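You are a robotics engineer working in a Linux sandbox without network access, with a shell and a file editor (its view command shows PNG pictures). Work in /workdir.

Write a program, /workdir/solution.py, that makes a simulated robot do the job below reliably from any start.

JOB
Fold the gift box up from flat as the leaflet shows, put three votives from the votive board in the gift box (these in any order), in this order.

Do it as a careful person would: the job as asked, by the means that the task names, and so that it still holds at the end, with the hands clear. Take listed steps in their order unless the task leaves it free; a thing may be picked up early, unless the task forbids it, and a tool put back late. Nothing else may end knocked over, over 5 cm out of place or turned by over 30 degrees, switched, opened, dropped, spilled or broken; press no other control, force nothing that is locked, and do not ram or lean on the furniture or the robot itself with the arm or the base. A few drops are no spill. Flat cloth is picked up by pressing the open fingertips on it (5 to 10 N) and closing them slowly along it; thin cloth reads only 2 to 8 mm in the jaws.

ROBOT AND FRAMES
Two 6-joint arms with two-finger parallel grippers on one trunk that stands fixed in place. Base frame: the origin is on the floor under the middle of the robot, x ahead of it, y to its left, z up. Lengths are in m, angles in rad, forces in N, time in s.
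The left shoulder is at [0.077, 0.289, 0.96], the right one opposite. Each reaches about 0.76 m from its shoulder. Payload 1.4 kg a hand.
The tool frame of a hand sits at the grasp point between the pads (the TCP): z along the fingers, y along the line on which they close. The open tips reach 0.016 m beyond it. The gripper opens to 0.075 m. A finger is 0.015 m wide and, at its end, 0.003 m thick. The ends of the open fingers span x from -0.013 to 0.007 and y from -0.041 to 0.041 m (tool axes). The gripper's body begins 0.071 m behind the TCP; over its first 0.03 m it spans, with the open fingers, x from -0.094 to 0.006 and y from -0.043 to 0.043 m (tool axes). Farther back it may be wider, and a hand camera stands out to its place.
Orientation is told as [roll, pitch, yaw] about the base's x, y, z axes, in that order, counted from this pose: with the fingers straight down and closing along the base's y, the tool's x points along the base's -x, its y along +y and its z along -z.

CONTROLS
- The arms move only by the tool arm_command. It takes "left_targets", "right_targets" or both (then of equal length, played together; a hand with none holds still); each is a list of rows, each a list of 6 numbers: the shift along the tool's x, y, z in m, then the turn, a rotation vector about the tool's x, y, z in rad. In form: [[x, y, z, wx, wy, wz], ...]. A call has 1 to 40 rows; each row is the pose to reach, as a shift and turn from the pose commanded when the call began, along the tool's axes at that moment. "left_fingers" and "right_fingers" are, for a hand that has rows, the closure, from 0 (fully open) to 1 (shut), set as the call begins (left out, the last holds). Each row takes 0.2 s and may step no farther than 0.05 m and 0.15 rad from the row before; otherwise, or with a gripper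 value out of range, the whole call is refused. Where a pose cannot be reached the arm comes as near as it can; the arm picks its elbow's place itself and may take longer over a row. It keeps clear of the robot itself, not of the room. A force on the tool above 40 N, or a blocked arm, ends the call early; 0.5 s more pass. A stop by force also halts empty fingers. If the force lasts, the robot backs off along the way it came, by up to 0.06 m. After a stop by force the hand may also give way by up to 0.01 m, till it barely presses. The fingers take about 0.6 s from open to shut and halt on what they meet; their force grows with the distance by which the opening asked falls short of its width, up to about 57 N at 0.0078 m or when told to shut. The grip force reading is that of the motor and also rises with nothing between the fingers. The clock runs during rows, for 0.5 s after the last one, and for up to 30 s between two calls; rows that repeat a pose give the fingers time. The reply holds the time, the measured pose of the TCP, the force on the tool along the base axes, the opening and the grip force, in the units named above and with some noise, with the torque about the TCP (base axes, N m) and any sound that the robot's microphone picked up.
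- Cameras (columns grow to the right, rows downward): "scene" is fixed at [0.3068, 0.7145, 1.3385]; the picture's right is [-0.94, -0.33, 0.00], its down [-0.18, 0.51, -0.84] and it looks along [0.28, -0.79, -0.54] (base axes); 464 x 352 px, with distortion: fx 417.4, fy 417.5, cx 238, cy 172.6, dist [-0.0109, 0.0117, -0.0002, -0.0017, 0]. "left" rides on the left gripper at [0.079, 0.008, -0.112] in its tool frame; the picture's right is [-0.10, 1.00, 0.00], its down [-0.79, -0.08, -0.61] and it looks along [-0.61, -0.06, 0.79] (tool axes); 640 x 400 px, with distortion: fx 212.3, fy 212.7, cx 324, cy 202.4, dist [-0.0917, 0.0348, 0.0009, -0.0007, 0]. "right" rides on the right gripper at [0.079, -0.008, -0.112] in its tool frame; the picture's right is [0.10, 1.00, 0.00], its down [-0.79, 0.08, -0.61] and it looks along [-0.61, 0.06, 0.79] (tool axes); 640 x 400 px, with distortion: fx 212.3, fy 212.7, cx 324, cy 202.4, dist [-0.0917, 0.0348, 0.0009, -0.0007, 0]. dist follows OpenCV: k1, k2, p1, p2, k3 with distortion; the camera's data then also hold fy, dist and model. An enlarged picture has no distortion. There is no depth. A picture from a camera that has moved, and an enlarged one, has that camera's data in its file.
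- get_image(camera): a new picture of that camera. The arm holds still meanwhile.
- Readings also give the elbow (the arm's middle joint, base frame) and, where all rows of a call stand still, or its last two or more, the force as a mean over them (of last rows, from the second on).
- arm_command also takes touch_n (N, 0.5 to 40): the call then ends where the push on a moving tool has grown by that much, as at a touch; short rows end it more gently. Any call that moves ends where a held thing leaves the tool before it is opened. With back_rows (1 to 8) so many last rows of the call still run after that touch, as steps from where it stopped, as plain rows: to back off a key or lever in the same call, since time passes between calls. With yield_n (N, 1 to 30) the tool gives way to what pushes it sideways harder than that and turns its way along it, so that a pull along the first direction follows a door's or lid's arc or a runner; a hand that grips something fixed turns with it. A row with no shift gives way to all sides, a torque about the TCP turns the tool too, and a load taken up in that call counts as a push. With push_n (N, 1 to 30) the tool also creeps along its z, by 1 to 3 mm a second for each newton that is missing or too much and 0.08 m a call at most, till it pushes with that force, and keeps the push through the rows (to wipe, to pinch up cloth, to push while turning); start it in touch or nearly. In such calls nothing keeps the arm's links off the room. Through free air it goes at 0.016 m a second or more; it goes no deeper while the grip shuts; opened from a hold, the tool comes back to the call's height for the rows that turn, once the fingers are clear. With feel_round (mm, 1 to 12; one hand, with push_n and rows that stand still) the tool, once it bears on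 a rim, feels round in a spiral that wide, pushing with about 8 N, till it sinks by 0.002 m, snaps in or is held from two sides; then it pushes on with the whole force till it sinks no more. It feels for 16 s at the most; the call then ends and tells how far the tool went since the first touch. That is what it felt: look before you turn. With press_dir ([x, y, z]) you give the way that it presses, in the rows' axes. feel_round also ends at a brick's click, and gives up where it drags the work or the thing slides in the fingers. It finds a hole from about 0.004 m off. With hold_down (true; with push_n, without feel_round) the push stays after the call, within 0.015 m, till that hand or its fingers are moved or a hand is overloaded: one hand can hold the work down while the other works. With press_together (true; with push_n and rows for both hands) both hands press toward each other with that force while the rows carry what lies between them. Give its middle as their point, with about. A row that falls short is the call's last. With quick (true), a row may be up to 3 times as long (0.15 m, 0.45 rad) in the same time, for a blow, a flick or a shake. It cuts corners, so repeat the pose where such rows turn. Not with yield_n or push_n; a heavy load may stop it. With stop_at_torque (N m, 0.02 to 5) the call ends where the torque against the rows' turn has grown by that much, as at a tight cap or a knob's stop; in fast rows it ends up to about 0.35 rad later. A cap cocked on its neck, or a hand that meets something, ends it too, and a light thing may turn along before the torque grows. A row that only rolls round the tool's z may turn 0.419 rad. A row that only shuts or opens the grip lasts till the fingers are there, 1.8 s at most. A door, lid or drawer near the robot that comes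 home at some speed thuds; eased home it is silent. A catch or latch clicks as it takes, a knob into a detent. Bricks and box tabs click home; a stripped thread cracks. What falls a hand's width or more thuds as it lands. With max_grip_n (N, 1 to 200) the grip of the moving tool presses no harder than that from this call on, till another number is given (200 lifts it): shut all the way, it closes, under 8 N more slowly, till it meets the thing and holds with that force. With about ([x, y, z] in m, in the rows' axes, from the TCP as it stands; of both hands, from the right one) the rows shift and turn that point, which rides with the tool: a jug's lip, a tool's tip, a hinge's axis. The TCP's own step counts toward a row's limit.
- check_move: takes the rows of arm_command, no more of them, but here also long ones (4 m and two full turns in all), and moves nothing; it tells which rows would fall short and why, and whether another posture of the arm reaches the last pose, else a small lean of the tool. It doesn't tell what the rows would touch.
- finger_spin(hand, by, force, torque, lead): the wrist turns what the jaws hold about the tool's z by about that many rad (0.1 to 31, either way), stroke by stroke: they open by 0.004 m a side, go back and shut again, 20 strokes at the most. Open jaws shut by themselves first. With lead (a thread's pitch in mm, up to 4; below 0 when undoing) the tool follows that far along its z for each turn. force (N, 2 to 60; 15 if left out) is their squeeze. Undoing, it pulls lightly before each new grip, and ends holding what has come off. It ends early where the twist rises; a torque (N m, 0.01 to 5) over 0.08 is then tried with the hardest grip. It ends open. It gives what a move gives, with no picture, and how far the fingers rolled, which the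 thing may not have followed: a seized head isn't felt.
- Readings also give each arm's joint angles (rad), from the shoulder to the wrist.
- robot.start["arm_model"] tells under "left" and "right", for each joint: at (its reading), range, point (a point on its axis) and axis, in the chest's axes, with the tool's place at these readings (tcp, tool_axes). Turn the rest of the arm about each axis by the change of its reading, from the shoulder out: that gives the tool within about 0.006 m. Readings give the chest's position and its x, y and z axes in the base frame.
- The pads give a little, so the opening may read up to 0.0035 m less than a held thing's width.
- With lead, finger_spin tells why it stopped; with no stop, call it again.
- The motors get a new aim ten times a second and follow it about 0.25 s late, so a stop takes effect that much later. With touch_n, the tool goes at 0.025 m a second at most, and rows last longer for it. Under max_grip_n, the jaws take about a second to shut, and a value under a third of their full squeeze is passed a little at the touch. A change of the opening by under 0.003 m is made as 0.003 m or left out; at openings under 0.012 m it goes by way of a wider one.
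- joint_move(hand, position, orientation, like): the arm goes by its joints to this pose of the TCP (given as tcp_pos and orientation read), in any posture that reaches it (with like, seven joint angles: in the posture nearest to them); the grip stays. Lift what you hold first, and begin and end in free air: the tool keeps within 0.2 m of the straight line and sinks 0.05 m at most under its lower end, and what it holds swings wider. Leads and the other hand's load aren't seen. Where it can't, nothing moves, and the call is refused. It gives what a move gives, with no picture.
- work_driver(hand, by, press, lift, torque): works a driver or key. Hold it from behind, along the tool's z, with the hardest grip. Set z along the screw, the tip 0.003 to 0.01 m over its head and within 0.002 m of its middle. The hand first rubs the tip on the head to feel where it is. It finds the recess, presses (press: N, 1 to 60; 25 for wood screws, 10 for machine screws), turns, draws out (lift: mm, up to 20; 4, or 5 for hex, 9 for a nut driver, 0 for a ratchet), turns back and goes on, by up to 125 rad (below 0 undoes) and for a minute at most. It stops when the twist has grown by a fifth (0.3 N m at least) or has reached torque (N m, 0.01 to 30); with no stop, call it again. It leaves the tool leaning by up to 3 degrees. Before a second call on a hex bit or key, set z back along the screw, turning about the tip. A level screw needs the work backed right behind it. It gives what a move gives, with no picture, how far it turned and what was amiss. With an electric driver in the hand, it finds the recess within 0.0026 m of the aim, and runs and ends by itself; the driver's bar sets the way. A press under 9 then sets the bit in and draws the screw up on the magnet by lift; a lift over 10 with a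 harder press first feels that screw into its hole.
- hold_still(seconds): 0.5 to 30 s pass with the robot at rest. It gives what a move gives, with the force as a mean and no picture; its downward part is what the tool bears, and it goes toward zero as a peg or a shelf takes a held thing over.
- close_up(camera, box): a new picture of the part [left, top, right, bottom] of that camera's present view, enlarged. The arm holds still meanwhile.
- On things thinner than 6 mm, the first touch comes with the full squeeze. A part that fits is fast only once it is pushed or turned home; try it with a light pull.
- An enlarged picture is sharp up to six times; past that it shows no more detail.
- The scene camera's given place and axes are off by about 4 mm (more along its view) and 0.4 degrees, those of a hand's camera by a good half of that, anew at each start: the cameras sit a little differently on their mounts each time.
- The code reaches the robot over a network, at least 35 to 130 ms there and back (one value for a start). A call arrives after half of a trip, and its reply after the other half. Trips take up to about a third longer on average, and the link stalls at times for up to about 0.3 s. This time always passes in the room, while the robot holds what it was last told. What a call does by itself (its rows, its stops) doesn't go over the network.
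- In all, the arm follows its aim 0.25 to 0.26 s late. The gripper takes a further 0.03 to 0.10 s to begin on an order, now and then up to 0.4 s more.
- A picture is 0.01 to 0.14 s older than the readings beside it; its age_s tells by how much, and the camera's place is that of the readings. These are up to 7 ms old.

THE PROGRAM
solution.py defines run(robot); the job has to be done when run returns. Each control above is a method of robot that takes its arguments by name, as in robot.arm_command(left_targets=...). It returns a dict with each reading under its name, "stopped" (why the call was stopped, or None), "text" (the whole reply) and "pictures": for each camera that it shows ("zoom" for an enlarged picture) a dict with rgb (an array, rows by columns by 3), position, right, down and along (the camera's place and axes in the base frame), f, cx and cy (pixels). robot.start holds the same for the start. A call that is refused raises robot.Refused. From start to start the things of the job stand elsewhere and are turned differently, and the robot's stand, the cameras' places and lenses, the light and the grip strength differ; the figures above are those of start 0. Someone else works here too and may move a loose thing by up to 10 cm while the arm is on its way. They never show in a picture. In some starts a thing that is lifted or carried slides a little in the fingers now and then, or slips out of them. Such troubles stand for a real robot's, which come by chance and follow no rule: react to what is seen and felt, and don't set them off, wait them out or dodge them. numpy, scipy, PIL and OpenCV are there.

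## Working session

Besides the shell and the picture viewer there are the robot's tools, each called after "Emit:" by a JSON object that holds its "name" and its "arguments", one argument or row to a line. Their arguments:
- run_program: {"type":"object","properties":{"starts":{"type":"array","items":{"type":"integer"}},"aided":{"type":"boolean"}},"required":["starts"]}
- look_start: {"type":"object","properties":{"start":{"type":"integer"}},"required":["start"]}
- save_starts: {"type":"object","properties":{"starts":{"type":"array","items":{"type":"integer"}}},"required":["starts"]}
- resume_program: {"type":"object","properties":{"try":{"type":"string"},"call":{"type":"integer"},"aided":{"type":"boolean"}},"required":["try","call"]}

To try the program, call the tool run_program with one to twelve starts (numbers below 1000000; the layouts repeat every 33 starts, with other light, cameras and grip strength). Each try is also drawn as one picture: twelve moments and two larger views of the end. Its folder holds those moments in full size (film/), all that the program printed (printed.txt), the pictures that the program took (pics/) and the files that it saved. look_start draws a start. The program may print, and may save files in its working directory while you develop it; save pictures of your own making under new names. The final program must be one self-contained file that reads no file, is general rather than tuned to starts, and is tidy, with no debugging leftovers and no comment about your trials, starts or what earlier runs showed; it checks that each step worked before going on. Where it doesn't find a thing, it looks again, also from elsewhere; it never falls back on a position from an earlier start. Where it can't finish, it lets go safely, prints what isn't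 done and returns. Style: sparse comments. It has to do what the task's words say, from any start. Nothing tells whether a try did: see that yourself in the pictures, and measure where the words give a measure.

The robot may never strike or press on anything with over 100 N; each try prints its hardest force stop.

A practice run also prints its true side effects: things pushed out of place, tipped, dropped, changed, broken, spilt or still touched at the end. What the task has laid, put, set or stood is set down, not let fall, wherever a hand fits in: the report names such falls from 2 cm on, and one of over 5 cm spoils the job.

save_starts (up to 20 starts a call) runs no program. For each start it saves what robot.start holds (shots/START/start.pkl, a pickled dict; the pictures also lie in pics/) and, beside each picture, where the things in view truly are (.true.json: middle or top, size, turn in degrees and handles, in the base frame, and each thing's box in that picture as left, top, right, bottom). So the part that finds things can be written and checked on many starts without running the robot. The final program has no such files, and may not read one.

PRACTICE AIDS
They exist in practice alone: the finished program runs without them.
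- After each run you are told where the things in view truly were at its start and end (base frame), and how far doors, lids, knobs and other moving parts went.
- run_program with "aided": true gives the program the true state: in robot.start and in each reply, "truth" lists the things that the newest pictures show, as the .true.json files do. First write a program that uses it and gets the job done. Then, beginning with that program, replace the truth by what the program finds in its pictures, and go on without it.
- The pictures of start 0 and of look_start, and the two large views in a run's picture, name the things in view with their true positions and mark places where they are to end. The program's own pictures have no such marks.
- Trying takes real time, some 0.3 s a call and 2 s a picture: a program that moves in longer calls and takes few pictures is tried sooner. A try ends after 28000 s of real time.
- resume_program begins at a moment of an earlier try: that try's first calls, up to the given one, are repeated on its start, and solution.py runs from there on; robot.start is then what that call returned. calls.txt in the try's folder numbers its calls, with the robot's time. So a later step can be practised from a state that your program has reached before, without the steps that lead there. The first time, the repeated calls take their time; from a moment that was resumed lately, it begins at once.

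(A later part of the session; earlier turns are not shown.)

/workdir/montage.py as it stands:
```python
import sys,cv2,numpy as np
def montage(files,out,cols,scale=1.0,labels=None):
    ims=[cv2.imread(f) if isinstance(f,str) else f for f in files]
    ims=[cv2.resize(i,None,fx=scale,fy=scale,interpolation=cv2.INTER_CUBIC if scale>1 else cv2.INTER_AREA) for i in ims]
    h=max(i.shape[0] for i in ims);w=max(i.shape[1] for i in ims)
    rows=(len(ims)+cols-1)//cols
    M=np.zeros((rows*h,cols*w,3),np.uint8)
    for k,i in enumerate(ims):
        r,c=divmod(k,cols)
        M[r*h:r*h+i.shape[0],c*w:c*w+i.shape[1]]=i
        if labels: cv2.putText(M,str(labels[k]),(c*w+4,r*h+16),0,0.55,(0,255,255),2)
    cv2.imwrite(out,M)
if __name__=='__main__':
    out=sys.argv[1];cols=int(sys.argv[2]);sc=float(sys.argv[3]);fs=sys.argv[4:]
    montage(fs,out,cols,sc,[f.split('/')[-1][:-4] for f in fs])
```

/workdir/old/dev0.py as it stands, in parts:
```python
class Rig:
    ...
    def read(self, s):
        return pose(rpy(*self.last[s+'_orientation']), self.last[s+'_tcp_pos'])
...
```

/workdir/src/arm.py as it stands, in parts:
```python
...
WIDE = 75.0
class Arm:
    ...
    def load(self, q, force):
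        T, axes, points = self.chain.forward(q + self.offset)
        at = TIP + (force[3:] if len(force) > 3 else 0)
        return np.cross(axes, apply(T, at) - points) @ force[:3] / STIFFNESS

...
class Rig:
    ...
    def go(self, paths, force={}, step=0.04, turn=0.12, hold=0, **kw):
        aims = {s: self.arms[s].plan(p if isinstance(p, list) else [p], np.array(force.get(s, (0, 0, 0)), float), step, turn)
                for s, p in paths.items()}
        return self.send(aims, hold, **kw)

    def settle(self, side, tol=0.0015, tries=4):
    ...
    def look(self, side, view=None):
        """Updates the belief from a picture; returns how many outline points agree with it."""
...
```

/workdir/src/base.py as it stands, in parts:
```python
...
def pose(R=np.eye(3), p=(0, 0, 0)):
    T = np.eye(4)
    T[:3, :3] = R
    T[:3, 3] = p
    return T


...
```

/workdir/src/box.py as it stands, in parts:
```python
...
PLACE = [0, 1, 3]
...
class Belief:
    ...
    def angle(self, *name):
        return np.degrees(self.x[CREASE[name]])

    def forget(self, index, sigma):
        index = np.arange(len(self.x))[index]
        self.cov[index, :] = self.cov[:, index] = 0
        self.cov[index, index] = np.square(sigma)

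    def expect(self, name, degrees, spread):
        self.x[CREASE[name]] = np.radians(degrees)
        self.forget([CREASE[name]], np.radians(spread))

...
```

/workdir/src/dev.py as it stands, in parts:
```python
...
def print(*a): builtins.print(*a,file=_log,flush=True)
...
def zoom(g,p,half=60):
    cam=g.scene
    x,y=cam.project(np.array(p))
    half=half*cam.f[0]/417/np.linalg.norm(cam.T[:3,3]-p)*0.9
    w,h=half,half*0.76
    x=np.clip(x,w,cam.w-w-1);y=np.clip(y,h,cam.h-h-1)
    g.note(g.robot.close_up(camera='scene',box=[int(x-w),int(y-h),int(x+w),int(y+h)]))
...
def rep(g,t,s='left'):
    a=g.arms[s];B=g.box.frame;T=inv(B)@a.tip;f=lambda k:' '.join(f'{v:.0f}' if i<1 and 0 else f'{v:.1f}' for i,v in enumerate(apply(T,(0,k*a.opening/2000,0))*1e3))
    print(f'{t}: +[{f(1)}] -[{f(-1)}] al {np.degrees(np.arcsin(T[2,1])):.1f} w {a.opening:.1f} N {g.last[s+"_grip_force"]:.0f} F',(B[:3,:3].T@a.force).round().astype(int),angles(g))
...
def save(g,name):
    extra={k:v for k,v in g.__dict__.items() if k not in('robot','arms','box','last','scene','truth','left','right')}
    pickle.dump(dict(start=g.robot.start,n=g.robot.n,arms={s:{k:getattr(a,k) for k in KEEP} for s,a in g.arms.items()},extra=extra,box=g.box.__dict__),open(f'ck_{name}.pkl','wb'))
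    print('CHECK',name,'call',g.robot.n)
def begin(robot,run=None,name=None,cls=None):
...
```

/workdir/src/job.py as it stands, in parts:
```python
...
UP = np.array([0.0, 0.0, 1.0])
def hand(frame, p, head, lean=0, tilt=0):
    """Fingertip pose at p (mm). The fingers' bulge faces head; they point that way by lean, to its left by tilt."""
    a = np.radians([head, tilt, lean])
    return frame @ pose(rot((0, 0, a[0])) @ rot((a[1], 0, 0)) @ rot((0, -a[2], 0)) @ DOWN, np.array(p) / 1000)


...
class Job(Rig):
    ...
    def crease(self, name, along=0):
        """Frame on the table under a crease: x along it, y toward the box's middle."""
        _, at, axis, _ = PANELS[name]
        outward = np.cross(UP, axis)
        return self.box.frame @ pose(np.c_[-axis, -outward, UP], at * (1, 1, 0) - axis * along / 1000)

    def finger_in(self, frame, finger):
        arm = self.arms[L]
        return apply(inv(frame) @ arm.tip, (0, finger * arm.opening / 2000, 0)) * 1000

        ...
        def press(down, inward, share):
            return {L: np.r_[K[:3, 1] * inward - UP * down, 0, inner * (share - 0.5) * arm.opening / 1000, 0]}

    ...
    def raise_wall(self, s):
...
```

```bash
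cd /workdir; cat src/arm.py src/job.py src/dev.py src/e19.py mk.sh last.sh
```

```text
FRICTION = np.radians([0.27, 0.9, 0.68, 0.7, 0.8, 0.65])
STIFFNESS = np.array([80.0, 80.0, 80.0, 10.0, 10.0, 10.0])
TIP = np.array([0.0, 0.0, 0.016])
WIDE = 75.0


class Arm:
    """One arm. Poses are those of the fingertips' middle, corrected for the joints' offsets."""

    def __init__(self, side, start):
        self.side = side
        self.chain = Chain(start["arm_model"][side], np.array(start["chest position"]))
        self.offset = np.zeros(6)
        self.note(start)
        self.rest()
        self.way = np.zeros(6)
        self.camera = inv(self.read) @ Cam(start["pictures"][side]).T

    def note(self, r):
        s = self.side
        self.read = pose(rpy(*r[s + "_orientation"]), r[s + "_tcp_pos"])
        self.q = self.chain.solve(self.read, np.array(r[s + "_joint angles"])[self.chain.keep], -0.1)[0]
        self.force = np.array(r[s + "_wrist_force"])
        self.opening = r[s + "_opening"] * 1000

    def rest(self):
        self.sent, self.aim, self.goal = self.read.copy(), self.q.copy(), self.q.copy()

    def tip_at(self, q):
        return self.chain.forward(q + self.offset)[0] @ pose(p=TIP)

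    @property
    def tip(self):
        return self.tip_at(self.q)

    def joints_for(self, T, q):
        q, e = self.chain.solve(T @ pose(p=-TIP), q + self.offset, 0.08)
        return q - self.offset, e

    def can(self, *poses):
        q = self.goal
        for T in poses:
            q, e = self.joints_for(T, q)
            if e > 5e-4 or q[2] < 0.5:
                return False
        return True

    def load(self, q, force):
        T, axes, points = self.chain.forward(q + self.offset)
        at = TIP + (force[3:] if len(force) > 3 else 0)
        return np.cross(axes, apply(T, at) - points) @ force[:3] / STIFFNESS

    def plan(self, path, force, step, turn):
        """Joint aims for rows through the poses of path; force is what the tip is to exert."""
        A, q, aims = self.tip_at(self.goal), self.goal, []
        mark = q.copy()
        for B in path:
            n = int(np.ceil(max(np.linalg.norm(B[:3, 3] - A[:3, 3]) / step,
                                np.linalg.norm(rotvec(A[:3, :3].T @ B[:3, :3])) / turn, 1e-6)))
            for i in range(n):
                q, e = self.joints_for(between(A, B, (i + 1) / n), q)
                if e > 0.003 and i == n - 1: print('REACH', self.side, round(e, 4), np.degrees(q).round())  #DEV
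                moved = np.abs(q - mark) > 0.002
                self.way = np.where(moved, np.sign(q - mark), self.way)
                mark = np.where(moved, q, mark)
                aims.append(q + FRICTION * self.way + self.load(q, force))
            A = B
        self.goal = q
        return aims


class Rig:
    def __init__(self, robot):
        self.robot = robot
        self.arms = {s: Arm(s, robot.start) for s in SIDES}
        self.box = Belief()
        self.note(robot.start)

    def note(self, r):
        if "left_tcp_pos" in r:
            self.last = r
            for a in self.arms.values():
                a.note(r)
        if 'truth' in r: self.truth = r['truth']  #DEV
        return r

    def send(self, aims, hold=0, fingers={}, **options):
        n = max(len(a) for a in aims.values())
        rows = {}
        for s, a in aims.items():
            arm = self.arms[s]
            rows[s] = [arm.sent] + [arm.chain.forward(q)[0] for q in a + a[-1:] * (n - len(a))]
            arm.aim = a[-1]
        fine = {s: [] for s in aims}
        for i in range(n):
            d = [inv(rows[s][i]) @ rows[s][i + 1] for s in aims]
            k = int(max(max(np.linalg.norm(T[:3, 3]) / 0.048, np.linalg.norm(rotvec(T[:3, :3])) / 0.147) for T in d) / (3 if options.get('quick') else 1)) + 1
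            for s in aims:
                fine[s] += [between(rows[s][i], rows[s][i + 1], (j + 1) / k) for j in range(k)]
        for s in aims:
            fine[s] += fine[s][-1:] * hold
        for k in range(0, len(fine[s]), 40):
            args = dict(options, **{s + "_fingers": float(np.clip(1 - v / WIDE, 0, 1)) for s, v in fingers.items()})
            for s in aims:
                rel = [inv(self.arms[s].sent) @ T for T in fine[s][k:k + 40]]
                args[s + "_targets"] = [np.r_[T[:3, 3], rotvec(T[:3, :3])].tolist() for T in rel]
            r = self.note(self.robot.arm_command(**args))
            for s in aims:
                self.arms[s].sent = fine[s][k:k + 40][-1]
            for line in r['text'].split('\n'):  #DEV
                if not line.startswith(('left_','right_','time','chest','stops so')) and 'joints allow' not in line: print('  TEXT',line[:300])  #DEV
            if "out of reach" in r["text"]:
                raise RuntimeError("short")
            if r["stopped"]:
                for s in aims:
                    self.arms[s].rest()
                break
        return r

    def go(self, paths, force={}, step=0.04, turn=0.12, hold=0, **kw):
        aims = {s: self.arms[s].plan(p if isinstance(p, list) else [p], np.array(force.get(s, (0, 0, 0)), float), step, turn)
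                for s, p in paths.items()}
        return self.send(aims, hold, **kw)

    def settle(self, side, tol=0.0015, tries=4):
        a = self.arms[side]
        want = a.tip_at(a.goal)
        for _ in range(tries):
            if np.linalg.norm(a.tip[:3, 3] - want[:3, 3]) < tol:
                return True
            e = a.goal - a.q
            move = np.abs(e) > np.radians([0.1, 0.12, 0.12, 0.25, 0.25, 0.5])
            same = np.sign(e) == a.way
            aim = np.where(move, np.where(same, a.aim + 0.8 * e, a.q + 0.8 * e + 0.9 * FRICTION * np.sign(e)), a.aim)
            a.way = np.where(move, np.sign(e), a.way)
            self.send({side: [aim]}, 1)
        return False

    def view(self, side):
        r = self.note(self.robot.get_image(camera=side))
        return View(Cam(r["pictures"][side]), self.arms[side])

    def look(self, side, view=None):
        """Updates the belief from a picture; returns how many outline points agree with it."""
        view, box = view or self.view(side), self.box
        box.x[PLAY] = 0
        box.forget(PLAY, 0.003)
        sigma = np.sqrt(np.diag(box.cov))
        loose = [i for i in PLACE + list(CREASE.values()) if sigma[i] > (0.008 if i < 2 else 0.1)]
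        x = box.climb(view, box.x.copy(), loose, sigma[loose].clip(0, 0.3))[0] if loose else box.x.copy()
        fresh = sigma[OFFSET[side]].min() > 0.015
        x, cov, count = box.refine(view, x, (24, 14, 8, 4, 3) if fresh else (10, 6, 4, 3))
        if count >= 30:
            box.x, box.cov = x, cov
            for s, arm in self.arms.items():
                arm.offset = x[OFFSET[s]] + x[PLAY] * (s == side)
        dev_look(self, view, x, count)  #DEV
        return count


L, R = SIDES
UP = np.array([0.0, 0.0, 1.0])


def hand(frame, p, head, lean=0, tilt=0):
    """Fingertip pose at p (mm). The fingers' bulge faces head; they point that way by lean, to its left by tilt."""
    a = np.radians([head, tilt, lean])
    return frame @ pose(rot((0, 0, a[0])) @ rot((a[1], 0, 0)) @ rot((0, -a[2], 0)) @ DOWN, np.array(p) / 1000)


def by_finger(T, finger, opening):
    """The hand's pose that puts one finger's tip (1 or -1 along the tool's y) at T."""
    return T @ pose(p=(0, -finger * opening / 2000, 0))


class Job(Rig):
    def find_blank(self):
        view, box = self.view(L), self.box
        box.x[2] = 0.74
        found = []
        for y in (0.0, 0.15, 0.3):
            for yaw in (-120, -90, -60):
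                x = box.x.copy()
                x[PLACE] = 0.46, y, np.radians(yaw)
                found.append(box.climb(view, x, PLACE, (0.04, 0.04, 0.2), 2))
        box.x = max(found, key=lambda f: f[1])[0]
        box.x[3] = box.x[3] % np.pi - np.pi
        box.forget(PLACE, (0.03, 0.03, 0.11))
        self.look(L, view)
        for p, head, lean in (((-40, -40, 170), 80, 15), ((-50, -50, 110), 20, 15), ((-20, -50, 90), 130, 15), ((-50, -70, 70), 40, 0)):
            self.go({L: hand(box.frame, p, head, lean)})
            self.look(L)

    def crease(self, name, along=0):
        """Frame on the table under a crease: x along it, y toward the box's middle."""
        _, at, axis, _ = PANELS[name]
        outward = np.cross(UP, axis)
        return self.box.frame @ pose(np.c_[-axis, -outward, UP], at * (1, 1, 0) - axis * along / 1000)

    def finger_in(self, frame, finger):
        arm = self.arms[L]
        return apply(inv(frame) @ arm.tip, (0, finger * arm.opening / 2000, 0)) * 1000

    def stroke(self, name, along, inner, lean, length, roll, squeeze, close=False):
        """One finger holds the card down inside a crease, the other takes the panel's edge; the hand rolls over."""
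        arm, K = self.arms[L], self.crease(name, along)
        edge = length * np.cos(np.radians(max(self.box.angle(*name), 0)))
        opening = min(WIDE - 0.5, edge + 24)
        y = opening - edge - 6

        def at(y, z, tilt, opening):
            return by_finger(hand(K, (0, y, z), 90 - 90 * inner, lean, inner * tilt), inner, opening)

        def press(down, inward, share):
            return {L: np.r_[K[:3, 1] * inward - UP * down, 0, inner * (share - 0.5) * arm.opening / 1000, 0]}

        self.go({L: [at(y, 20 + length * np.sin(np.radians(self.box.angle(*name))), 3, opening), at(y, 8, 3, opening)]},
                step=0.015, fingers={L: opening}, max_grip_n=200)
        self.settle(L, 0.0012)
        self.go({L: at(y, -1, 3, opening)}, step=0.003)
        z = self.finger_in(K, inner)[2]
        self.go({L: at(y, z, 3, opening)}, press(23, 2, 0.8)); rep(self,'press')  #DEV
        self.go({L: at(y, z, 3, y + edge)}, press(23, 3, 0.8), fingers={L: 0}, max_grip_n=6, hold=4); rep(self,'shut')  #DEV
        y = self.finger_in(K, inner)[1]
        self.go({L: at(y, z, -roll, arm.opening - 3)}, press(23, 6, 1.15), turn=0.1, step=0.1, fingers={L: 0}, max_grip_n=squeeze); rep(self,'roll')  #DEV
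        for _ in range(4 if close else 0):
            before = arm.opening
            self.go({L: at(self.finger_in(K, inner)[1], z, -roll, max(arm.opening - 10, 2))}, press(18, 3, 1.0), fingers={L: 0}, max_grip_n=squeeze + 8); rep(self,'close')  #DEV
            if arm.opening < 5 or arm.opening > before - 1:
                break
        shut = arm.opening
        T = at(self.finger_in(K, inner)[1], z, -roll, shut + 12)
        self.go({L: [T @ pose(p=(0, 0, -0.015)), at(10, 75, -3, shut)]}, fingers={L: min(shut + 22, WIDE)}, step=0.03); rep(self,'off')  #DEV
        self.box.forget(PLACE, (0.006, 0.006, 0.04))
        return shut

    def stance(self, name, inner, alongs, roll):
        """The place along a crease and the lean that leave the hand the most roll, up to the one asked."""
        while True:
            for lean in (3, 10, 18):
                for along in alongs:
                    K = self.crease(name, along)
                    poses = [by_finger(hand(K, (0, 14, 3), 90 - 90 * inner, lean, inner * t), inner, 66) for t in (3, -roll - 4)]
                    if self.arms[L].can(*poses):
                        return along, lean, roll
            roll -= 3
            if roll < 9:
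                raise RuntimeError("crease out of reach")

    def raise_wall(self, s):
        name, box = ("wall", s), self.box
        for attempt in range(10):
            angle = box.angle(*name)
            along, lean, roll = self.stance(name, -s, [-s * u for u in (-40, -65, -85, 0, 40)], 27 if angle < 35 else 15)
            print('stroke', round(angle), along, lean, roll)  #DEV
            shut = self.stroke(name, along, -s, lean, 53, roll, 14, angle >= 35)
            box.expect(name, 88 if shut < 6 else min(angle + 15, 70), 15)
            self.go({L: hand(box.frame, (-70, s * 20, 100), 10, 10)})
            self.look(L)
            if box.angle(*name) > 75:
                break

np.set_printoptions(suppress=True,linewidth=200)
import builtins,os,pickle,glob
_log=open('log.txt','w')
def print(*a): builtins.print(*a,file=_log,flush=True)
def tbox(g):
    b=[t for t in g.truth if t['name']=='gift box'][0]
    y=b['yaw'] if b['yaw']<0 else b['yaw']-180
    return pose(rot([0,0,np.radians(y)]),[b['centre'][0],b['centre'][1],0.74])
def angles(g):
    if not hasattr(g,'truth'): return ''
    d={''.join(w[0] for w in t['name'].split()[2:]):t['now'] for t in g.truth if 'now' in t}
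    b=[t for t in g.truth if t['name']=='gift box']
    return ' '.join(f'{k}={v:.0f}' for k,v in sorted(d.items()) if abs(v)>0.9)+(f" box {b[0]['centre'][0]:.3f} {b[0]['centre'][1]:.3f} {b[0]['yaw']:.0f}"+(f" t{b[0]['tilt']}" if b[0]['tilt'] else '') if b else '')
def tang(g,name):
    t=[t['now'] for t in g.truth if t['name']=='gift box '+name]
    return t[0] if t else np.nan
def short(k): return k[0][0]+''.join('-+'[i>0] for i in k[1:])
def overlay(view,x,k=1):
    im=cv2.resize(view.cam.rgb[:,:,::-1],None,fx=k,fy=k,interpolation=cv2.INTER_CUBIC)
    fr=inv(view.place(x)[0])@panel_frames(x)
    for T,(_,_,_,o) in zip(fr,PANELS.values()):
        P=np.vstack([np.linspace(a,b,8) for a,b in zip(o,np.roll(o,-1,0))]);q=apply(T,P)
        if q[:,2].min()>.02: cv2.polylines(im,[np.round(((view.cam.pixels(q)+.5)*k-.5)*8).astype(np.int32)],True,(0,255,255),1,cv2.LINE_AA,3)
    for h in view.edges(x,3)[3]: cv2.circle(im,tuple(int(v) for v in np.round((h+.5)*k-.5)),1,(0,0,255),-1)
    return im
QUIET=[False]
def dev_look(g,view,x,count):
    n=g.robot.n;cv2.imwrite(f'fit_{n:04d}.png',overlay(view,x))
    sg=np.sqrt(np.diag(g.box.cov))
    if not QUIET[0]: print(f'  look#{n}',view.arm.side[0],count,f'{x[0]:.3f} {x[1]:.3f} {x[2]:.3f} {np.degrees(x[3]):.1f}',' '.join(f'{short(k)}={np.degrees(x[i]):.0f}'+(f'~{np.degrees(sg[i]):.0f}' if sg[i]>.035 else '') for k,i in CREASE.items() if abs(x[i])>.02),'| T',angles(g))
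def zoom(g,p,half=60):
    cam=g.scene
    x,y=cam.project(np.array(p))
    half=half*cam.f[0]/417/np.linalg.norm(cam.T[:3,3]-p)*0.9
    w,h=half,half*0.76
    x=np.clip(x,w,cam.w-w-1);y=np.clip(y,h,cam.h-h-1)
    g.note(g.robot.close_up(camera='scene',box=[int(x-w),int(y-h),int(x+w),int(y+h)]))
def tips(g,s,w=100):
    g.note(g.robot.close_up(camera=s,box=[320-w,int(185-w*.62),320+w,int(185+w*.62)]))
def rep(g,t,s='left'):
    a=g.arms[s];B=g.box.frame;T=inv(B)@a.tip;f=lambda k:' '.join(f'{v:.0f}' if i<1 and 0 else f'{v:.1f}' for i,v in enumerate(apply(T,(0,k*a.opening/2000,0))*1e3))
    print(f'{t}: +[{f(1)}] -[{f(-1)}] al {np.degrees(np.arcsin(T[2,1])):.1f} w {a.opening:.1f} N {g.last[s+"_grip_force"]:.0f} F',(B[:3,:3].T@a.force).round().astype(int),angles(g))
class Counted:
    def __init__(s,robot,n=0): s._r=robot;s.n=n;s.start=robot.start;s.Refused=robot.Refused
    def __getattr__(s,k):
        f=getattr(s._r,k)
        def call(*a,**kw):
            s.n+=1;return f(*a,**kw)
        return call
KEEP=('offset','aim','sent','goal','way')
def save(g,name):
    extra={k:v for k,v in g.__dict__.items() if k not in('robot','arms','box','last','scene','truth','left','right')}
    pickle.dump(dict(start=g.robot.start,n=g.robot.n,arms={s:{k:getattr(a,k) for k in KEEP} for s,a in g.arms.items()},extra=extra,box=g.box.__dict__),open(f'ck_{name}.pkl','wb'))
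    print('CHECK',name,'call',g.robot.n)
def begin(robot,run=None,name=None,cls=None):
    robot=Counted(robot);cls=cls or globals().get('Job',Rig)
    if run is None:
        g=cls(robot);g.scene=Cam(robot.start['pictures']['scene']);return g
    d=pickle.load(open(glob.glob(f'/workdir/runs/{run}*/ck_{name}.pkl')[0],'rb'))
    now=robot.start;robot.start=d['start'];robot.n=d['n']
    g=cls(robot);g.note(now);g.scene=Cam(robot.start['pictures']['scene']);g.box.__dict__.update(d['box']);g.__dict__.update(d['extra'])
    for s,a in g.arms.items(): a.__dict__.update(d['arms'][s])
    return g
def run(robot):
    g=begin(robot);robot=g.robot;QUIET[0]=True;g.find_blank();QUIET[0]=False
    g.raise_wall(-1);save(g,'front')
#!/bin/bash
cd /workdir; cat src/base.py src/box.py src/arm.py $(ls src/job*.py) src/dev.py src/$1.py > solution.py; python3 -m py_compile solution.py
#!/bin/bash
# last.sh [pattern] [cols] [scale] [n]   pattern: fit | zoom | left | right | none
cd /workdir; d=$(ls -d runs/* | tail -1); echo $d; cat $d/log.txt; tail -5 $d/printed.txt
if [ "$1" = fit ]; then fs=$(ls $d/fit_*.png 2>/dev/null | tail -${4:-16}); else fs=$(ls $d/pics/*${1:-zoom}.png 2>/dev/null | tail -${4:-16}); fi
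[ -n "$fs" ] && python3 montage.py v/a.png ${2:-4} ${3:-0.8} $fs; true
```

View /workdir/start0/pics/000_scene.png

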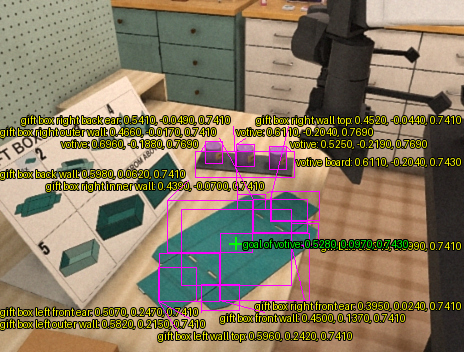

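```bash
cd /workdir; ls runs/032_start12 | head -40; cat runs/032_start12/log.txt | cut -c1-170 | tail -60; tail -5 runs/032_start12/calls.txt; ls v; python3 -c "
import json
d=json.load(open('shots/12/pics/000_left.true.json'))
for t in (d if isinstance(d,list) else d.get('things',d)): print(t)
" | cut -c1-420 | head -8
```

```text
calls.txt
ck_front.pkl
film
film.png
fit_0001.png
fit_0003.png
fit_0005.png
fit_0007.png
fit_0009.png
fit_0021.png
fit_0031.png
fit_0040.png
fit_0051.png
fit_0064.png
fit_0076.png
fit_0087.png
fit_0101.png
fit_0114.png
fit_0127.png
log.txt
pics
printed.txt
solution.py
press: +[-40.1 -41.3 1.0] -[-39.8 -113.0 -1.8] al 2.2 w 71.8 N 0 F [ 0 -1 16] fw=24 box 0.443 0.194 -88
shut: +[-41.8 -45.1 0.5] -[-41.6 -109.9 -1.0] al 1.3 w 64.8 N 12 F [ 1 -6 25] fw=25 box 0.443 0.194 -88
roll: +[-41.2 -45.7 1.6] -[-41.5 -94.2 25.4] al -26.1 w 54.0 N 8 F [ 0 -6 24] fw=63 box 0.443 0.194 -88
off: +[-40.8 -40.3 72.6] -[-40.8 -115.0 78.1] al -4.2 w 74.9 N 0 F [0 2 0] fw=28 box 0.446 0.194 -88
  look#40 l 110 0.458 0.197 0.745 -87.2 w-=29~4 | T fw=28 box 0.446 0.194 -88
stroke 29 -40 3 27
press: +[-38.7 -41.1 1.3] -[-38.4 -110.6 -1.7] al 2.5 w 69.6 N 0 F [-1  0 18] fw=28 box 0.446 0.194 -88
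shut: +[-39.6 -41.6 0.7] -[-39.4 -106.9 -1.6] al 2.0 w 65.3 N 5 F [ 0 -6 26] fw=29 box 0.445 0.194 -88
roll: +[-38.8 -39.4 1.6] -[-38.8 -76.2 17.9] al -24.0 w 40.3 N 0 F [ 0 -6 22] fw=89 box 0.445 0.194 -88
off: +[-41.2 -40.6 74.0] -[-41.2 -103.3 78.7] al -4.2 w 62.9 N 0 F [1 2 1] fw=43 box 0.459 0.193 -90
  look#51 l 107 0.470 0.196 0.745 -88.9 w-=45 | T fw=43 box 0.459 0.193 -90
stroke 45 -40 3 15
press: +[-38.8 -38.4 1.8] -[-39.5 -101.0 -1.1] al 2.6 w 62.6 N 0 F [ 1  1 17] fw=43 box 0.459 0.193 -90
shut: +[-39.8 -41.3 1.1] -[-40.3 -85.1 -1.4] al 3.3 w 43.9 N 6 F [ 1 -2 23] fw=60 box 0.457 0.193 -90
roll: +[-39.2 -38.8 2.2] -[-39.4 -62.9 7.6] al -12.5 w 24.7 N 0 F [ 0 -7 24] fw=97 box 0.457 0.193 -90
close: +[-39.4 -39.5 2.7] -[-39.5 -58.2 7.8] al -15.3 w 19.4 N 18 F [ 2 -7 20] fw=110 box 0.457 0.193 -90
close: +[-40.2 -52.6 3.1] -[-40.3 -58.8 5.1] al -17.4 w 6.5 N 6 F [ 2 -5 19] fw=108 box 0.458 0.193 -90
close: +[-39.6 -56.2 3.4] -[-39.6 -58.5 4.0] al -15.8 w 2.4 N 20 F [ 2 -1 18] fw=106 box 0.459 0.193 -90
off: +[-38.4 -36.1 76.1] -[-38.3 -60.6 77.3] al -2.8 w 24.5 N 0 F [0 3 0] fw=58 box 0.474 0.195 -90
  look#64 l 98 0.482 0.197 0.746 -89.2 w-=62 | T fw=58 box 0.474 0.195 -90
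stroke 62 -40 3 15
press: +[-39.8 -41.1 0.6] -[-40.1 -89.6 -1.7] al 2.8 w 48.5 N 0 F [ 2  0 20] fw=58 box 0.474 0.195 -90
shut: +[-39.2 -41.0 0.7] -[-39.5 -70.2 -1.2] al 3.7 w 29.3 N 1 F [ 1 -3 22] fw=73 box 0.474 0.195 -90
roll: +[-38.0 -36.4 2.1] -[-38.2 -53.4 6.0] al -12.9 w 17.5 N 8 F [ 1 -7 24] fw=104 box 0.476 0.194 -90
close: +[-38.1 -47.2 3.3] -[-38.1 -53.6 5.3] al -17.3 w 6.7 N 7 F [ 0 -6 19] fw=108 box 0.477 0.194 -90
close: +[-37.8 -50.8 3.3] -[-37.8 -53.1 4.0] al -16.1 w 2.4 N 20 F [ 1 -1 17] fw=106 box 0.478 0.194 -90
off: +[-38.0 -33.4 77.1] -[-38.0 -57.9 78.3] al -2.8 w 24.5 N 0 F [0 3 0] fw=60 box 0.488 0.196 -91
  look#76 l 98 0.494 0.199 0.746 -89.6 w-=63 | T fw=60 box 0.488 0.196 -91
stroke 63 -40 3 15
press: +[-39.4 -40.6 0.7] -[-39.7 -88.1 -1.4] al 2.6 w 47.5 N 0 F [-1 -3 17] fw=60 box 0.488 0.196 -91
shut: +[-40.9 -40.9 0.7] -[-41.1 -60.2 -0.7] al 4.3 w 19.4 N 6 F [ 1 -1 21] fw=84 box 0.488 0.196 -91
roll: +[-40.3 -38.2 2.5] -[-40.4 -54.5 6.6] al -14.1 w 16.8 N 8 F [ 1 -8 24] fw=106 box 0.488 0.196 -91
  TEXT stopped in row 1 (left hand): the force on the tool passed its limit at 40 N (the readings are from after the stop); the commanded pose is now the measured one
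close: +[-41.1 -49.6 5.8] -[-41.1 -57.0 8.1] al -17.4 w 7.7 N 2 F [-2  1  3] fw=99 box 0.494 0.196 -91
close: +[-39.8 -48.5 3.7] -[-39.8 -50.8 4.3] al -14.4 w 2.4 N 22 F [ 0  0 20] fw=104 box 0.493 0.196 -91
off: +[-39.4 -33.0 74.5] -[-39.3 -57.5 75.5] al -2.3 w 24.5 N 0 F [0 2 0] fw=60 box 0.505 0.197 -91
  look#87 l 97 0.510 0.199 0.747 -89.9 w-=63 | T fw=60 box 0.505 0.197 -91
stroke 63 -40 3 15
press: +[-37.6 -34.2 2.3] -[-38.0 -82.3 -0.9] al 3.7 w 48.2 N 0 F [ 1  0 17] fw=60 box 0.506 0.196 -91
shut: +[-37.3 -38.9 0.8] -[-37.6 -65.7 -1.0] al 3.8 w 26.9 N 0 F [ 0 -3 23] fw=78 box 0.505 0.196 -91
roll: +[-37.7 -35.0 3.3] -[-37.8 -55.4 8.0] al -13.2 w 20.9 N 7 F [ 0 -8 24] fw=105 box 0.505 0.196 -91
close: +[-37.7 -42.8 4.0] -[-37.8 -54.3 7.5] al -16.8 w 12.0 N 6 F [ 1 -6 19] fw=107 box 0.506 0.196 -91
close: +[-37.2 -48.4 4.1] -[-37.2 -50.7 4.8] al -16.0 w 2.4 N 22 F [ 2 -1 19] fw=106 box 0.510 0.196 -91
off: +[-39.6 -32.6 75.1] -[-39.5 -57.1 76.2] al -2.5 w 24.5 N 0 F [1 3 0] fw=61 box 0.519 0.199 -92
  look#101 l 96 0.523 0.201 0.747 -90.8 w-=64 | T fw=61 box 0.519 0.199 -92
stroke 64 -40 3 15
press: +[-37.0 -35.4 1.9] -[-37.3 -82.6 -1.2] al 3.7 w 47.3 N 0 F [-1 -1 19] fw=61 box 0.519 0.199 -92
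shut: +[-37.9 -39.5 0.7] -[-38.1 -63.4 -1.0] al 4.1 w 24.0 N 1 F [ 1 -4 22] fw=81 box 0.519 0.199 -91
roll: +[-38.4 -36.1 2.8] -[-38.5 -54.5 7.4] al -14.1 w 19.0 N 9 F [ 0 -9 24] fw=106 box 0.519 0.199 -91
close: +[-38.0 -49.1 4.1] -[-38.0 -51.9 4.9] al -17.3 w 2.9 N 10 F [ 1 -6 19] fw=106 box 0.523 0.198 -92
off: +[-40.1 -31.6 71.1] -[-40.0 -57.0 72.0] al -2.0 w 25.4 N 0 F [-1  2  1] fw=61 box 0.536 0.199 -93
  look#114 l 95 0.539 0.200 0.747 -91.8 w-=65 | T fw=61 box 0.536 0.199 -93
stroke 65 -40 3 15
press: +[-37.9 -36.1 1.5] -[-38.3 -82.3 -1.4] al 3.6 w 46.3 N 0 F [ 0 -1 18] fw=52 box 0.546 0.192 -97
shut: +[-38.6 -39.4 0.4] -[-38.8 -56.0 -1.0] al 4.7 w 16.6 N 0 F [ 0 -4 22] fw=76 box 0.545 0.192 -97
roll: +[-36.6 -28.3 3.1] -[-36.6 -30.6 3.5] al -11.3 w 2.4 N 20 F [ 0 -8 23] fw=100 box 0.560 0.192 -93
close: +[-37.1 -30.4 0.6] -[-37.1 -32.9 1.3] al -15.8 w 2.6 N 22 F [ 1 -8 18] fw=103 box 0.561 0.192 -93
off: +[-40.4 -39.2 76.3] -[-40.4 -63.7 77.7] al -3.3 w 24.5 N 0 F [1 3 1] fw=61 box 0.543 0.198 -93
  look#127 l 107 0.547 0.199 0.747 -92.2 w-=64 | T fw=61 box 0.543 0.198 -93
CHECK front call 127
123 163.5 s arm_command
124 164.3 s arm_command
125 165.8 s arm_command
126 166.8 s arm_command
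127 167.0 s get_image
a.png
b.png
s0.png
sc0.png
sc1.png
sc2.png
{'name': 'gift box', 'centre': [0.442, 0.194, 0.741], 'size': [0.206, 0.113, 0.003], 'yaw': -88.0, 'tilt': 0, 'foot_top_z': [0.74, 0.743], 'box': [293, 142, 402, 203]}
{'name': 'votive', 'centre': [0.404, -0.104, 0.769], 'size': [0.046, 0.046, 0.046], 'yaw': -88.0, 'tilt': 0, 'foot_top_z': [0.746, 0.792], 'box': [185, 167, 218, 198]}
{'name': 'gift box inside', 'top': [0.446, 0.194, 0.743], 'size': [0.162, 0.086], 'yaw': -88.0}
{'name': 'votive', 'centre': [0.578, -0.098, 0.769], 'size': [0.046, 0.046, 0.046], 'yaw': -88.0, 'tilt': 0, 'foot_top_z': [0.746, 0.792]}
{'name': 'votive', 'centre': [0.491, -0.101, 0.769], 'size': [0.046, 0.046, 0.046], 'yaw': -88.0, 'tilt': 0, 'foot_top_z': [0.746, 0.792], 'box': [207, 200, 234, 227]}
{'name': 'gift box front wall', 'centre': [0.359, 0.191, 0.741], 'moves': 'turns', 'axis': [-0.04, 1.0, 0.0], 'pivot': [0.385, 0.192, 0.741], 'now': -0.0, 'shut_open': [90.0, 0.0], 'box': [287, 115, 402, 159]}
{'name': 'gift box right front ear', 'centre': [0.365, 0.066, 0.741], 'handles': [[0.37, 0.047, 0.741]], 'moves': 'turns', 'axis': [-1.0, -0.04, 0.0], 'pivot': [0.362, 0.091, 0.741], 'now': -0.0, 'shut_open': [90.0, 0.0], 'box': [264, 134, 295, 161]}
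{'name': 'gift box left front ear', 'centre': [0.355, 0.315, 0.741], 'handles': [[0.358, 0.335, 0.741]], 'moves': 'turns', 'axis': [1.0, 0.04, 0.0], 'pivot': [0.354, 0.29, 0.741], 'now': -0.0, 'shut_open': [90.0, 0.0], 'box': [398, 114, 430, 143]}
```

```bash
cd /workdir
python3 - <<'E'
s=open('src/job.py').read()
old=s[s.index("        T = at(self.finger_in(K, inner)[1], z, -roll, shut + 12)"):s.index("        self.box.forget(PLACE, (0.006")]
new='''        y = self.finger_in(K, inner)[1]
        self.go({L: at(y, z, -roll, WIDE)}, press(10, 0, 1.0), fingers={L: WIDE}, step=0.015, max_grip_n=200); rep(self,'open')  #DEV
        self.go({L: [at(y, z, -roll, WIDE) @ pose(p=(0, 0, -0.015)), at(y + 5, 75, -3, WIDE)]}, step=0.03); rep(self,'off')  #DEV
'''
s=s.replace(old,new).replace("if box.angle(*name) > 75:","if shut < 6:")
open('src/job.py','w').write(s)
E
cat > src/e20.py <<'E'
def run(robot):
    g=begin(robot,'031','cal');robot=g.robot
    g.raise_wall(-1);save(g,'w60')
    name=('wall',-1);inner=1;K=g.crease(name,-40);arm=g.arms[L]
    def at(y,z,tilt): return hand(K,(0,y,z),90-90*inner,3,inner*tilt)
    def F(down,inw): return {L:K[:3,1]*inw-UP*down}
    th=np.radians(g.box.angle(*name));y0=-45*np.cos(th)
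    g.go({L:[at(y0,75,0),at(y0,40,0)]},fingers={L:35},step=0.015);g.settle(L);rep(g,'at')
    g.go({L:at(y0,40,0)},fingers={L:0},max_grip_n=20,hold=5);rep(g,'pinch')
    zoom(g,K[:3,3])
    g.go({L:at(y0+3,41,-12)},F(10,3));rep(g,'press')
    for a in (115,135,155,175):
        r=np.radians(a)
        g.go({L:at(y0+5-41*np.cos(r),2+41*np.sin(r),-15)},F(15,6 if a<150 else 3),step=0.008,fingers={L:0},max_grip_n=15 if a<130 else 6);rep(g,f'a{a}')
        zoom(g,K[:3,3])
    y=g.finger_in(K,-inner)[1]
    g.go({L:[at(y,25,-15),at(y-15,45,-10),at(y-25,80,0)]},step=0.01,fingers={L:30},max_grip_n=200);rep(g,'off')
    g.box.forget(PLACE,(0.015,0.015,0.05));g.box.expect(name,80,15)
    g.go({L: hand(g.box.frame, (-70, -20, 100), 10, 10)});g.look(L)
E
./mk.sh e20; grep -n "CHECK" runs/031*/log.txt
```

```text
7:CHECK cal call 9
```

Emit:
{"name": "resume_program", "arguments": {
  "try": "031_start12",
  "call": 9,
  "aided": true
}}

```text
start 12: the program ran to its end; ended at 109 s after 77 calls; force stops 0; side effects: none; picture: runs/033_start12/film.png
truly, at the start (base frame, m): gift box middle [0.442, 0.194, 0.741], turned -88.0 degrees; votive middle [0.404, -0.104, 0.769], turned -88.0 degrees; gift box inside top [0.446, 0.194, 0.743], turned -88.0 degrees; votive middle [0.578, -0.098, 0.769], turned -88.0 degrees; votive middle [0.491, -0.101, 0.769], turned -88.0 degrees; gift box front wall middle [0.359, 0.191, 0.741], turned to -0.0 degrees (shut 90.0, open 0.0); gift box right front ear middle [0.365, 0.066, 0.741], turned to -0.0 degrees (shut 90.0, open 0.0); gift box left front ear middle [0.355, 0.315, 0.741], turned to -0.0 degrees (shut 90.0, open 0.0); gift box right outer wall middle [0.447, 0.064, 0.741], turned to 0.0 degrees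 (shut 90.0, open 0.0); gift box right wall top middle [0.449, 0.034, 0.741], turned to -0.0 degrees (shut 90.0, open 0.0); gift box left outer wall middle [0.436, 0.324, 0.741], turned to 0.0 degrees (shut 90.0, open 0.0); gift box right inner wall middle [0.45, 0.005, 0.741], turned to -0.0 degrees (shut 90.0, open 0.0); gift box left wall top middle [0.435, 0.354, 0.741], turned to -0.0 degrees (shut 90.0, open 0.0); gift box back wall middle [0.525, 0.198, 0.741], turned to -0.0 degrees (shut 90.0, open 0.0); gift box left inner wall middle [0.434, 0.383, 0.741], turned to -0.0 degrees (shut 90.0, open 0.0); gift box right back ear middle [0.529, 0.073, 0.741], turned to -0.0 degrees (shut 90.0, open 0.0)
truly, at the end (base frame, m): gift box middle [0.477, 0.188, 0.741], turned -92.0 degrees; votive middle [0.404, -0.104, 0.769], turned -88.0 degrees; gift box inside top [0.481, 0.188, 0.743], turned -92.0 degrees; votive middle [0.578, -0.098, 0.769], turned -88.0 degrees; votive middle [0.491, -0.101, 0.769], turned -88.0 degrees; gift box left front ear middle [0.419, 0.315, 0.766], turned to -8.1 degrees (shut 90.0, open 0.0); gift box front wall middle [0.417, 0.191, 0.768], turned to 82.6 degrees (shut 90.0, open 0.0); gift box left outer wall middle [0.482, 0.318, 0.742], turned to 0.0 degrees (shut 90.0, open 0.0); gift box left wall top middle [0.483, 0.348, 0.742], turned to 0.0 degrees (shut 90.0, open 0.0); gift box left inner wall middle [0.484, 0.377, 0.742], turned to 0.0 degrees (shut 90.0, open 0.0); gift box left back ear middle [0.564, 0.31, 0.742], turned to 0.1 degrees (shut 90.0, open 0.0); gift box back wall middle [0.56, 0.185, 0.742], turned to 0.0 degrees (shut 90.0, open 0.0); gift box right front ear middle [0.409, 0.066, 0.766], turned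 to -8.1 degrees (shut 90.0, open 0.0); gift box right outer wall middle [0.472, 0.058, 0.742], turned to 0.0 degrees (shut 90.0, open 0.0); gift box right back ear middle [0.554, 0.061, 0.742], turned to 0.1 degrees (shut 90.0, open 0.0); gift box right wall top middle [0.471, 0.029, 0.742], turned to 0.0 degrees (shut 90.0, open 0.0)
truly, parts that move: gift box front wall turns from 90 (shut) to 0 (open) degrees: -0 at the start, -0 to 147.9 on the way, 82.6 at the end; gift box right front ear turns from 90 (shut) to 0 (open) degrees: -0 at the start, -23.4 to -0 on the way, -8.1 at the end; gift box left front ear turns from 90 (shut) to 0 (open) degrees: -0 at the start, -23.4 to -0 on the way, -8.1 at the end; gift box right outer wall turns from 90 (shut) to 0 (open) degrees: 0 at the start, 0 to 0.1 on the way, 0 at the end; gift box right wall top turns from 90 (shut) to 0 (open) degrees: -0 at the start, -0 to -0 on the way, 0 at the end; gift box left outer wall turns from 90 (shut) to 0 (open) degrees: 0 at the start, 0 to 0.1 on the way, 0 at the end; gift box right inner wall turns from 90 (shut) to 0 (open) degrees: -0 at the start, -0 to -0 on the way, -0 at the end; gift box left wall top turns from 90 (shut) to 0 (open) degrees: -0 at the start, -0 to -0 on the way, 0 at the end
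```

```bash
cd /workdir; ./last.sh zoom 3 0.8
```

```text
runs/033_start12
stroke 0 -40 3 27
press: +[-38.3 -42.6 2.1] -[-38.9 -117.1 -1.5] al 2.7 w 74.6 N 0 F [-1  1 17]  box 0.442 0.194 -88
shut: +[-40.1 -42.9 1.4] -[-40.4 -112.5 -1.4] al 2.3 w 69.6 N 5 F [-1 -4 25]  box 0.441 0.194 -88
roll: +[-40.1 -42.6 1.6] -[-40.5 -99.3 29.9] al -26.6 w 63.4 N 8 F [ 1 -8 23] fw=38 box 0.441 0.194 -88
open: +[-41.0 -45.8 3.1] -[-40.8 -111.5 38.0] al -27.9 w 74.4 N 0 F [ 1  2 11] fw=14 box 0.441 0.194 -88
off: +[-40.8 -41.7 74.2] -[-40.9 -116.4 79.6] al -4.1 w 74.9 N 0 F [0 2 1] fw=14 box 0.441 0.194 -88
  look#22 l 110 0.457 0.197 0.744 -86.5 w-=16~6 | T fw=14 box 0.441 0.194 -88
stroke 16 -40 3 27
press: +[-41.5 -43.2 1.1] -[-41.2 -117.6 -1.9] al 2.2 w 74.4 N 0 F [ 1  4 17] fw=14 box 0.442 0.194 -88
shut: +[-42.3 -43.3 0.7] -[-42.0 -114.7 -1.4] al 1.7 w 71.5 N 6 F [ 1 -4 24] fw=15 box 0.440 0.194 -87
roll: +[-41.6 -43.2 1.5] -[-41.8 -99.1 28.9] al -26.1 w 62.2 N 8 F [ 0 -6 24] fw=54 box 0.440 0.194 -88
open: +[-42.4 -46.6 2.9] -[-42.4 -112.4 37.3] al -27.6 w 74.2 N 0 F [ 1  2 11] fw=23 box 0.440 0.194 -88
off: +[-40.7 -42.1 74.3] -[-40.8 -116.5 79.7] al -4.2 w 74.6 N 0 F [1 2 0] fw=23 box 0.440 0.194 -88
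  look#32 l 109 0.456 0.196 0.744 -86.2 w-=26~5 | T fw=23 box 0.440 0.194 -88
stroke 26 -40 3 27
press: +[-40.4 -41.7 1.8] -[-40.0 -112.9 -1.3] al 2.5 w 71.3 N 0 F [ 0  1 15] fw=23 box 0.441 0.194 -88
shut: +[-41.6 -42.3 1.2] -[-41.3 -109.0 -0.7] al 1.7 w 66.7 N 5 F [ 2 -5 24] fw=24 box 0.440 0.194 -88
roll: +[-41.1 -45.3 2.4] -[-41.6 -92.9 26.4] al -26.7 w 53.3 N 7 F [ 0 -6 23] fw=64 box 0.440 0.194 -88
open: +[-39.9 -49.6 3.3] -[-39.8 -115.5 37.8] al -27.6 w 74.4 N 0 F [ 1  2 10] fw=29 box 0.441 0.194 -88
off: +[-42.7 -45.4 74.7] -[-42.7 -120.1 80.0] al -4.1 w 74.9 N 0 F [1 2 0] fw=29 box 0.441 0.194 -88
  look#43 l 111 0.456 0.197 0.744 -86.3 w-=30~4 | T fw=29 box 0.441 0.194 -88
stroke 30 -40 3 27
press: +[-39.7 -40.6 1.7] -[-39.2 -110.1 -1.4] al 2.6 w 69.6 N 0 F [ 0  2 16] fw=29 box 0.441 0.194 -88
shut: +[-39.3 -41.8 1.1] -[-39.3 -103.0 -1.3] al 2.3 w 61.2 N 4 F [ 0 -4 23] fw=38 box 0.440 0.194 -88
roll: +[-39.1 -40.0 1.8] -[-39.4 -62.6 11.6] al -23.4 w 24.7 N 0 F [ 1 -4 20] fw=106 box 0.440 0.194 -88
open: +[-38.3 -41.0 3.6] -[-37.7 -107.2 37.6] al -27.1 w 74.4 N 0 F [ 1  2 10] fw=52 box 0.440 0.194 -88
off: +[-41.6 -38.9 74.4] -[-41.5 -113.6 80.0] al -4.3 w 74.9 N 0 F [1 2 1] fw=52 box 0.440 0.194 -88
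  look#56 l 110 0.457 0.197 0.744 -86.4 w-=53 | T fw=52 box 0.440 0.194 -88
stroke 53 -40 3 15
press: +[-40.3 -39.3 1.4] -[-40.4 -95.2 -1.4] al 2.9 w 55.9 N 0 F [ 0 -1 16] fw=52 box 0.440 0.194 -88
shut: +[-40.2 -40.3 0.9] -[-40.4 -77.5 -1.5] al 3.7 w 37.2 N 2 F [ 1 -3 20] fw=71 box 0.440 0.193 -88
roll: +[-39.7 -37.4 1.4] -[-39.8 -60.3 6.8] al -13.3 w 23.5 N 10 F [ 1 -6 23] fw=106 box 0.440 0.193 -88
close: +[-40.3 -47.2 1.9] -[-40.4 -59.3 5.6] al -17.2 w 12.7 N 6 F [ 2 -4 17] fw=108 box 0.441 0.193 -88
close: +[-40.0 -53.9 2.9] -[-40.0 -56.2 3.6] al -16.8 w 2.4 N 29 F [ 2  0 18] fw=107 box 0.445 0.193 -88
open: +[-38.5 -52.1 2.7] -[-38.4 -124.3 21.4] al -14.5 w 74.6 N 0 F [-1  1  8] fw=58 box 0.447 0.193 -88
off: +[-37.3 -50.3 77.4] -[-37.6 -125.1 81.3] al -3.0 w 74.9 N 0 F [ 0  2 -1] fw=58 box 0.447 0.193 -88
  look#69 l 106 0.462 0.197 0.744 -86.8 w-=60 | T fw=58 box 0.447 0.193 -88
CHECK w60 call 69
at: +[-40.6 -62.1 38.8] -[-40.5 -97.1 38.9] al -0.2 w 35.0 N 0 F [ 0  0 -1] fw=58 box 0.447 0.193 -88
pinch: +[-41.8 -76.6 38.9] -[-41.7 -87.6 39.1] al -0.8 w 11.0 N 0 F [ 0 -1 -1] fw=58 box 0.450 0.193 -88
press: +[-38.8 -51.6 46.4] -[-38.8 -53.9 46.7] al -6.6 w 2.4 N 21 F [ 0 -3 13] fw=99 box 0.448 0.192 -88
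a115: +[-38.5 -20.9 32.2] -[-38.5 -27.1 33.1] al -8.0 w 6.2 N 18 F [ 0 -3 11] fw=136 lfe=-2 rfe=-2 box 0.448 0.192 -88
a135: +[-38.6 -17.8 29.1] -[-38.7 -24.7 30.3] al -9.5 w 7.0 N 8 F [ 0 -5 16] fw=141 lfe=-7 rfe=-7 box 0.448 0.192 -88
a155: +[-38.5 -16.8 26.4] -[-38.6 -23.7 27.7] al -11.1 w 7.0 N 9 F [ 0 -4 20] fw=145 lfe=-15 rfe=-15 box 0.448 0.192 -88
a175: +[-38.6 -15.2 23.8] -[-38.7 -22.0 25.3] al -11.6 w 7.0 N 9 F [ 0 -4 24] fw=148 lfe=-22 rfe=-22 box 0.448 0.192 -88
off: +[-41.0 -34.2 79.0] -[-41.0 -64.2 79.3] al -0.5 w 30.0 N 0 F [1 3 0] fw=83 lfe=-8 rfe=-8 box 0.477 0.188 -92
  look#86 l 80 0.488 0.193 0.744 -90.9 w-=86 | T fw=83 lfe=-8 rfe=-8 box 0.477 0.188 -92
```

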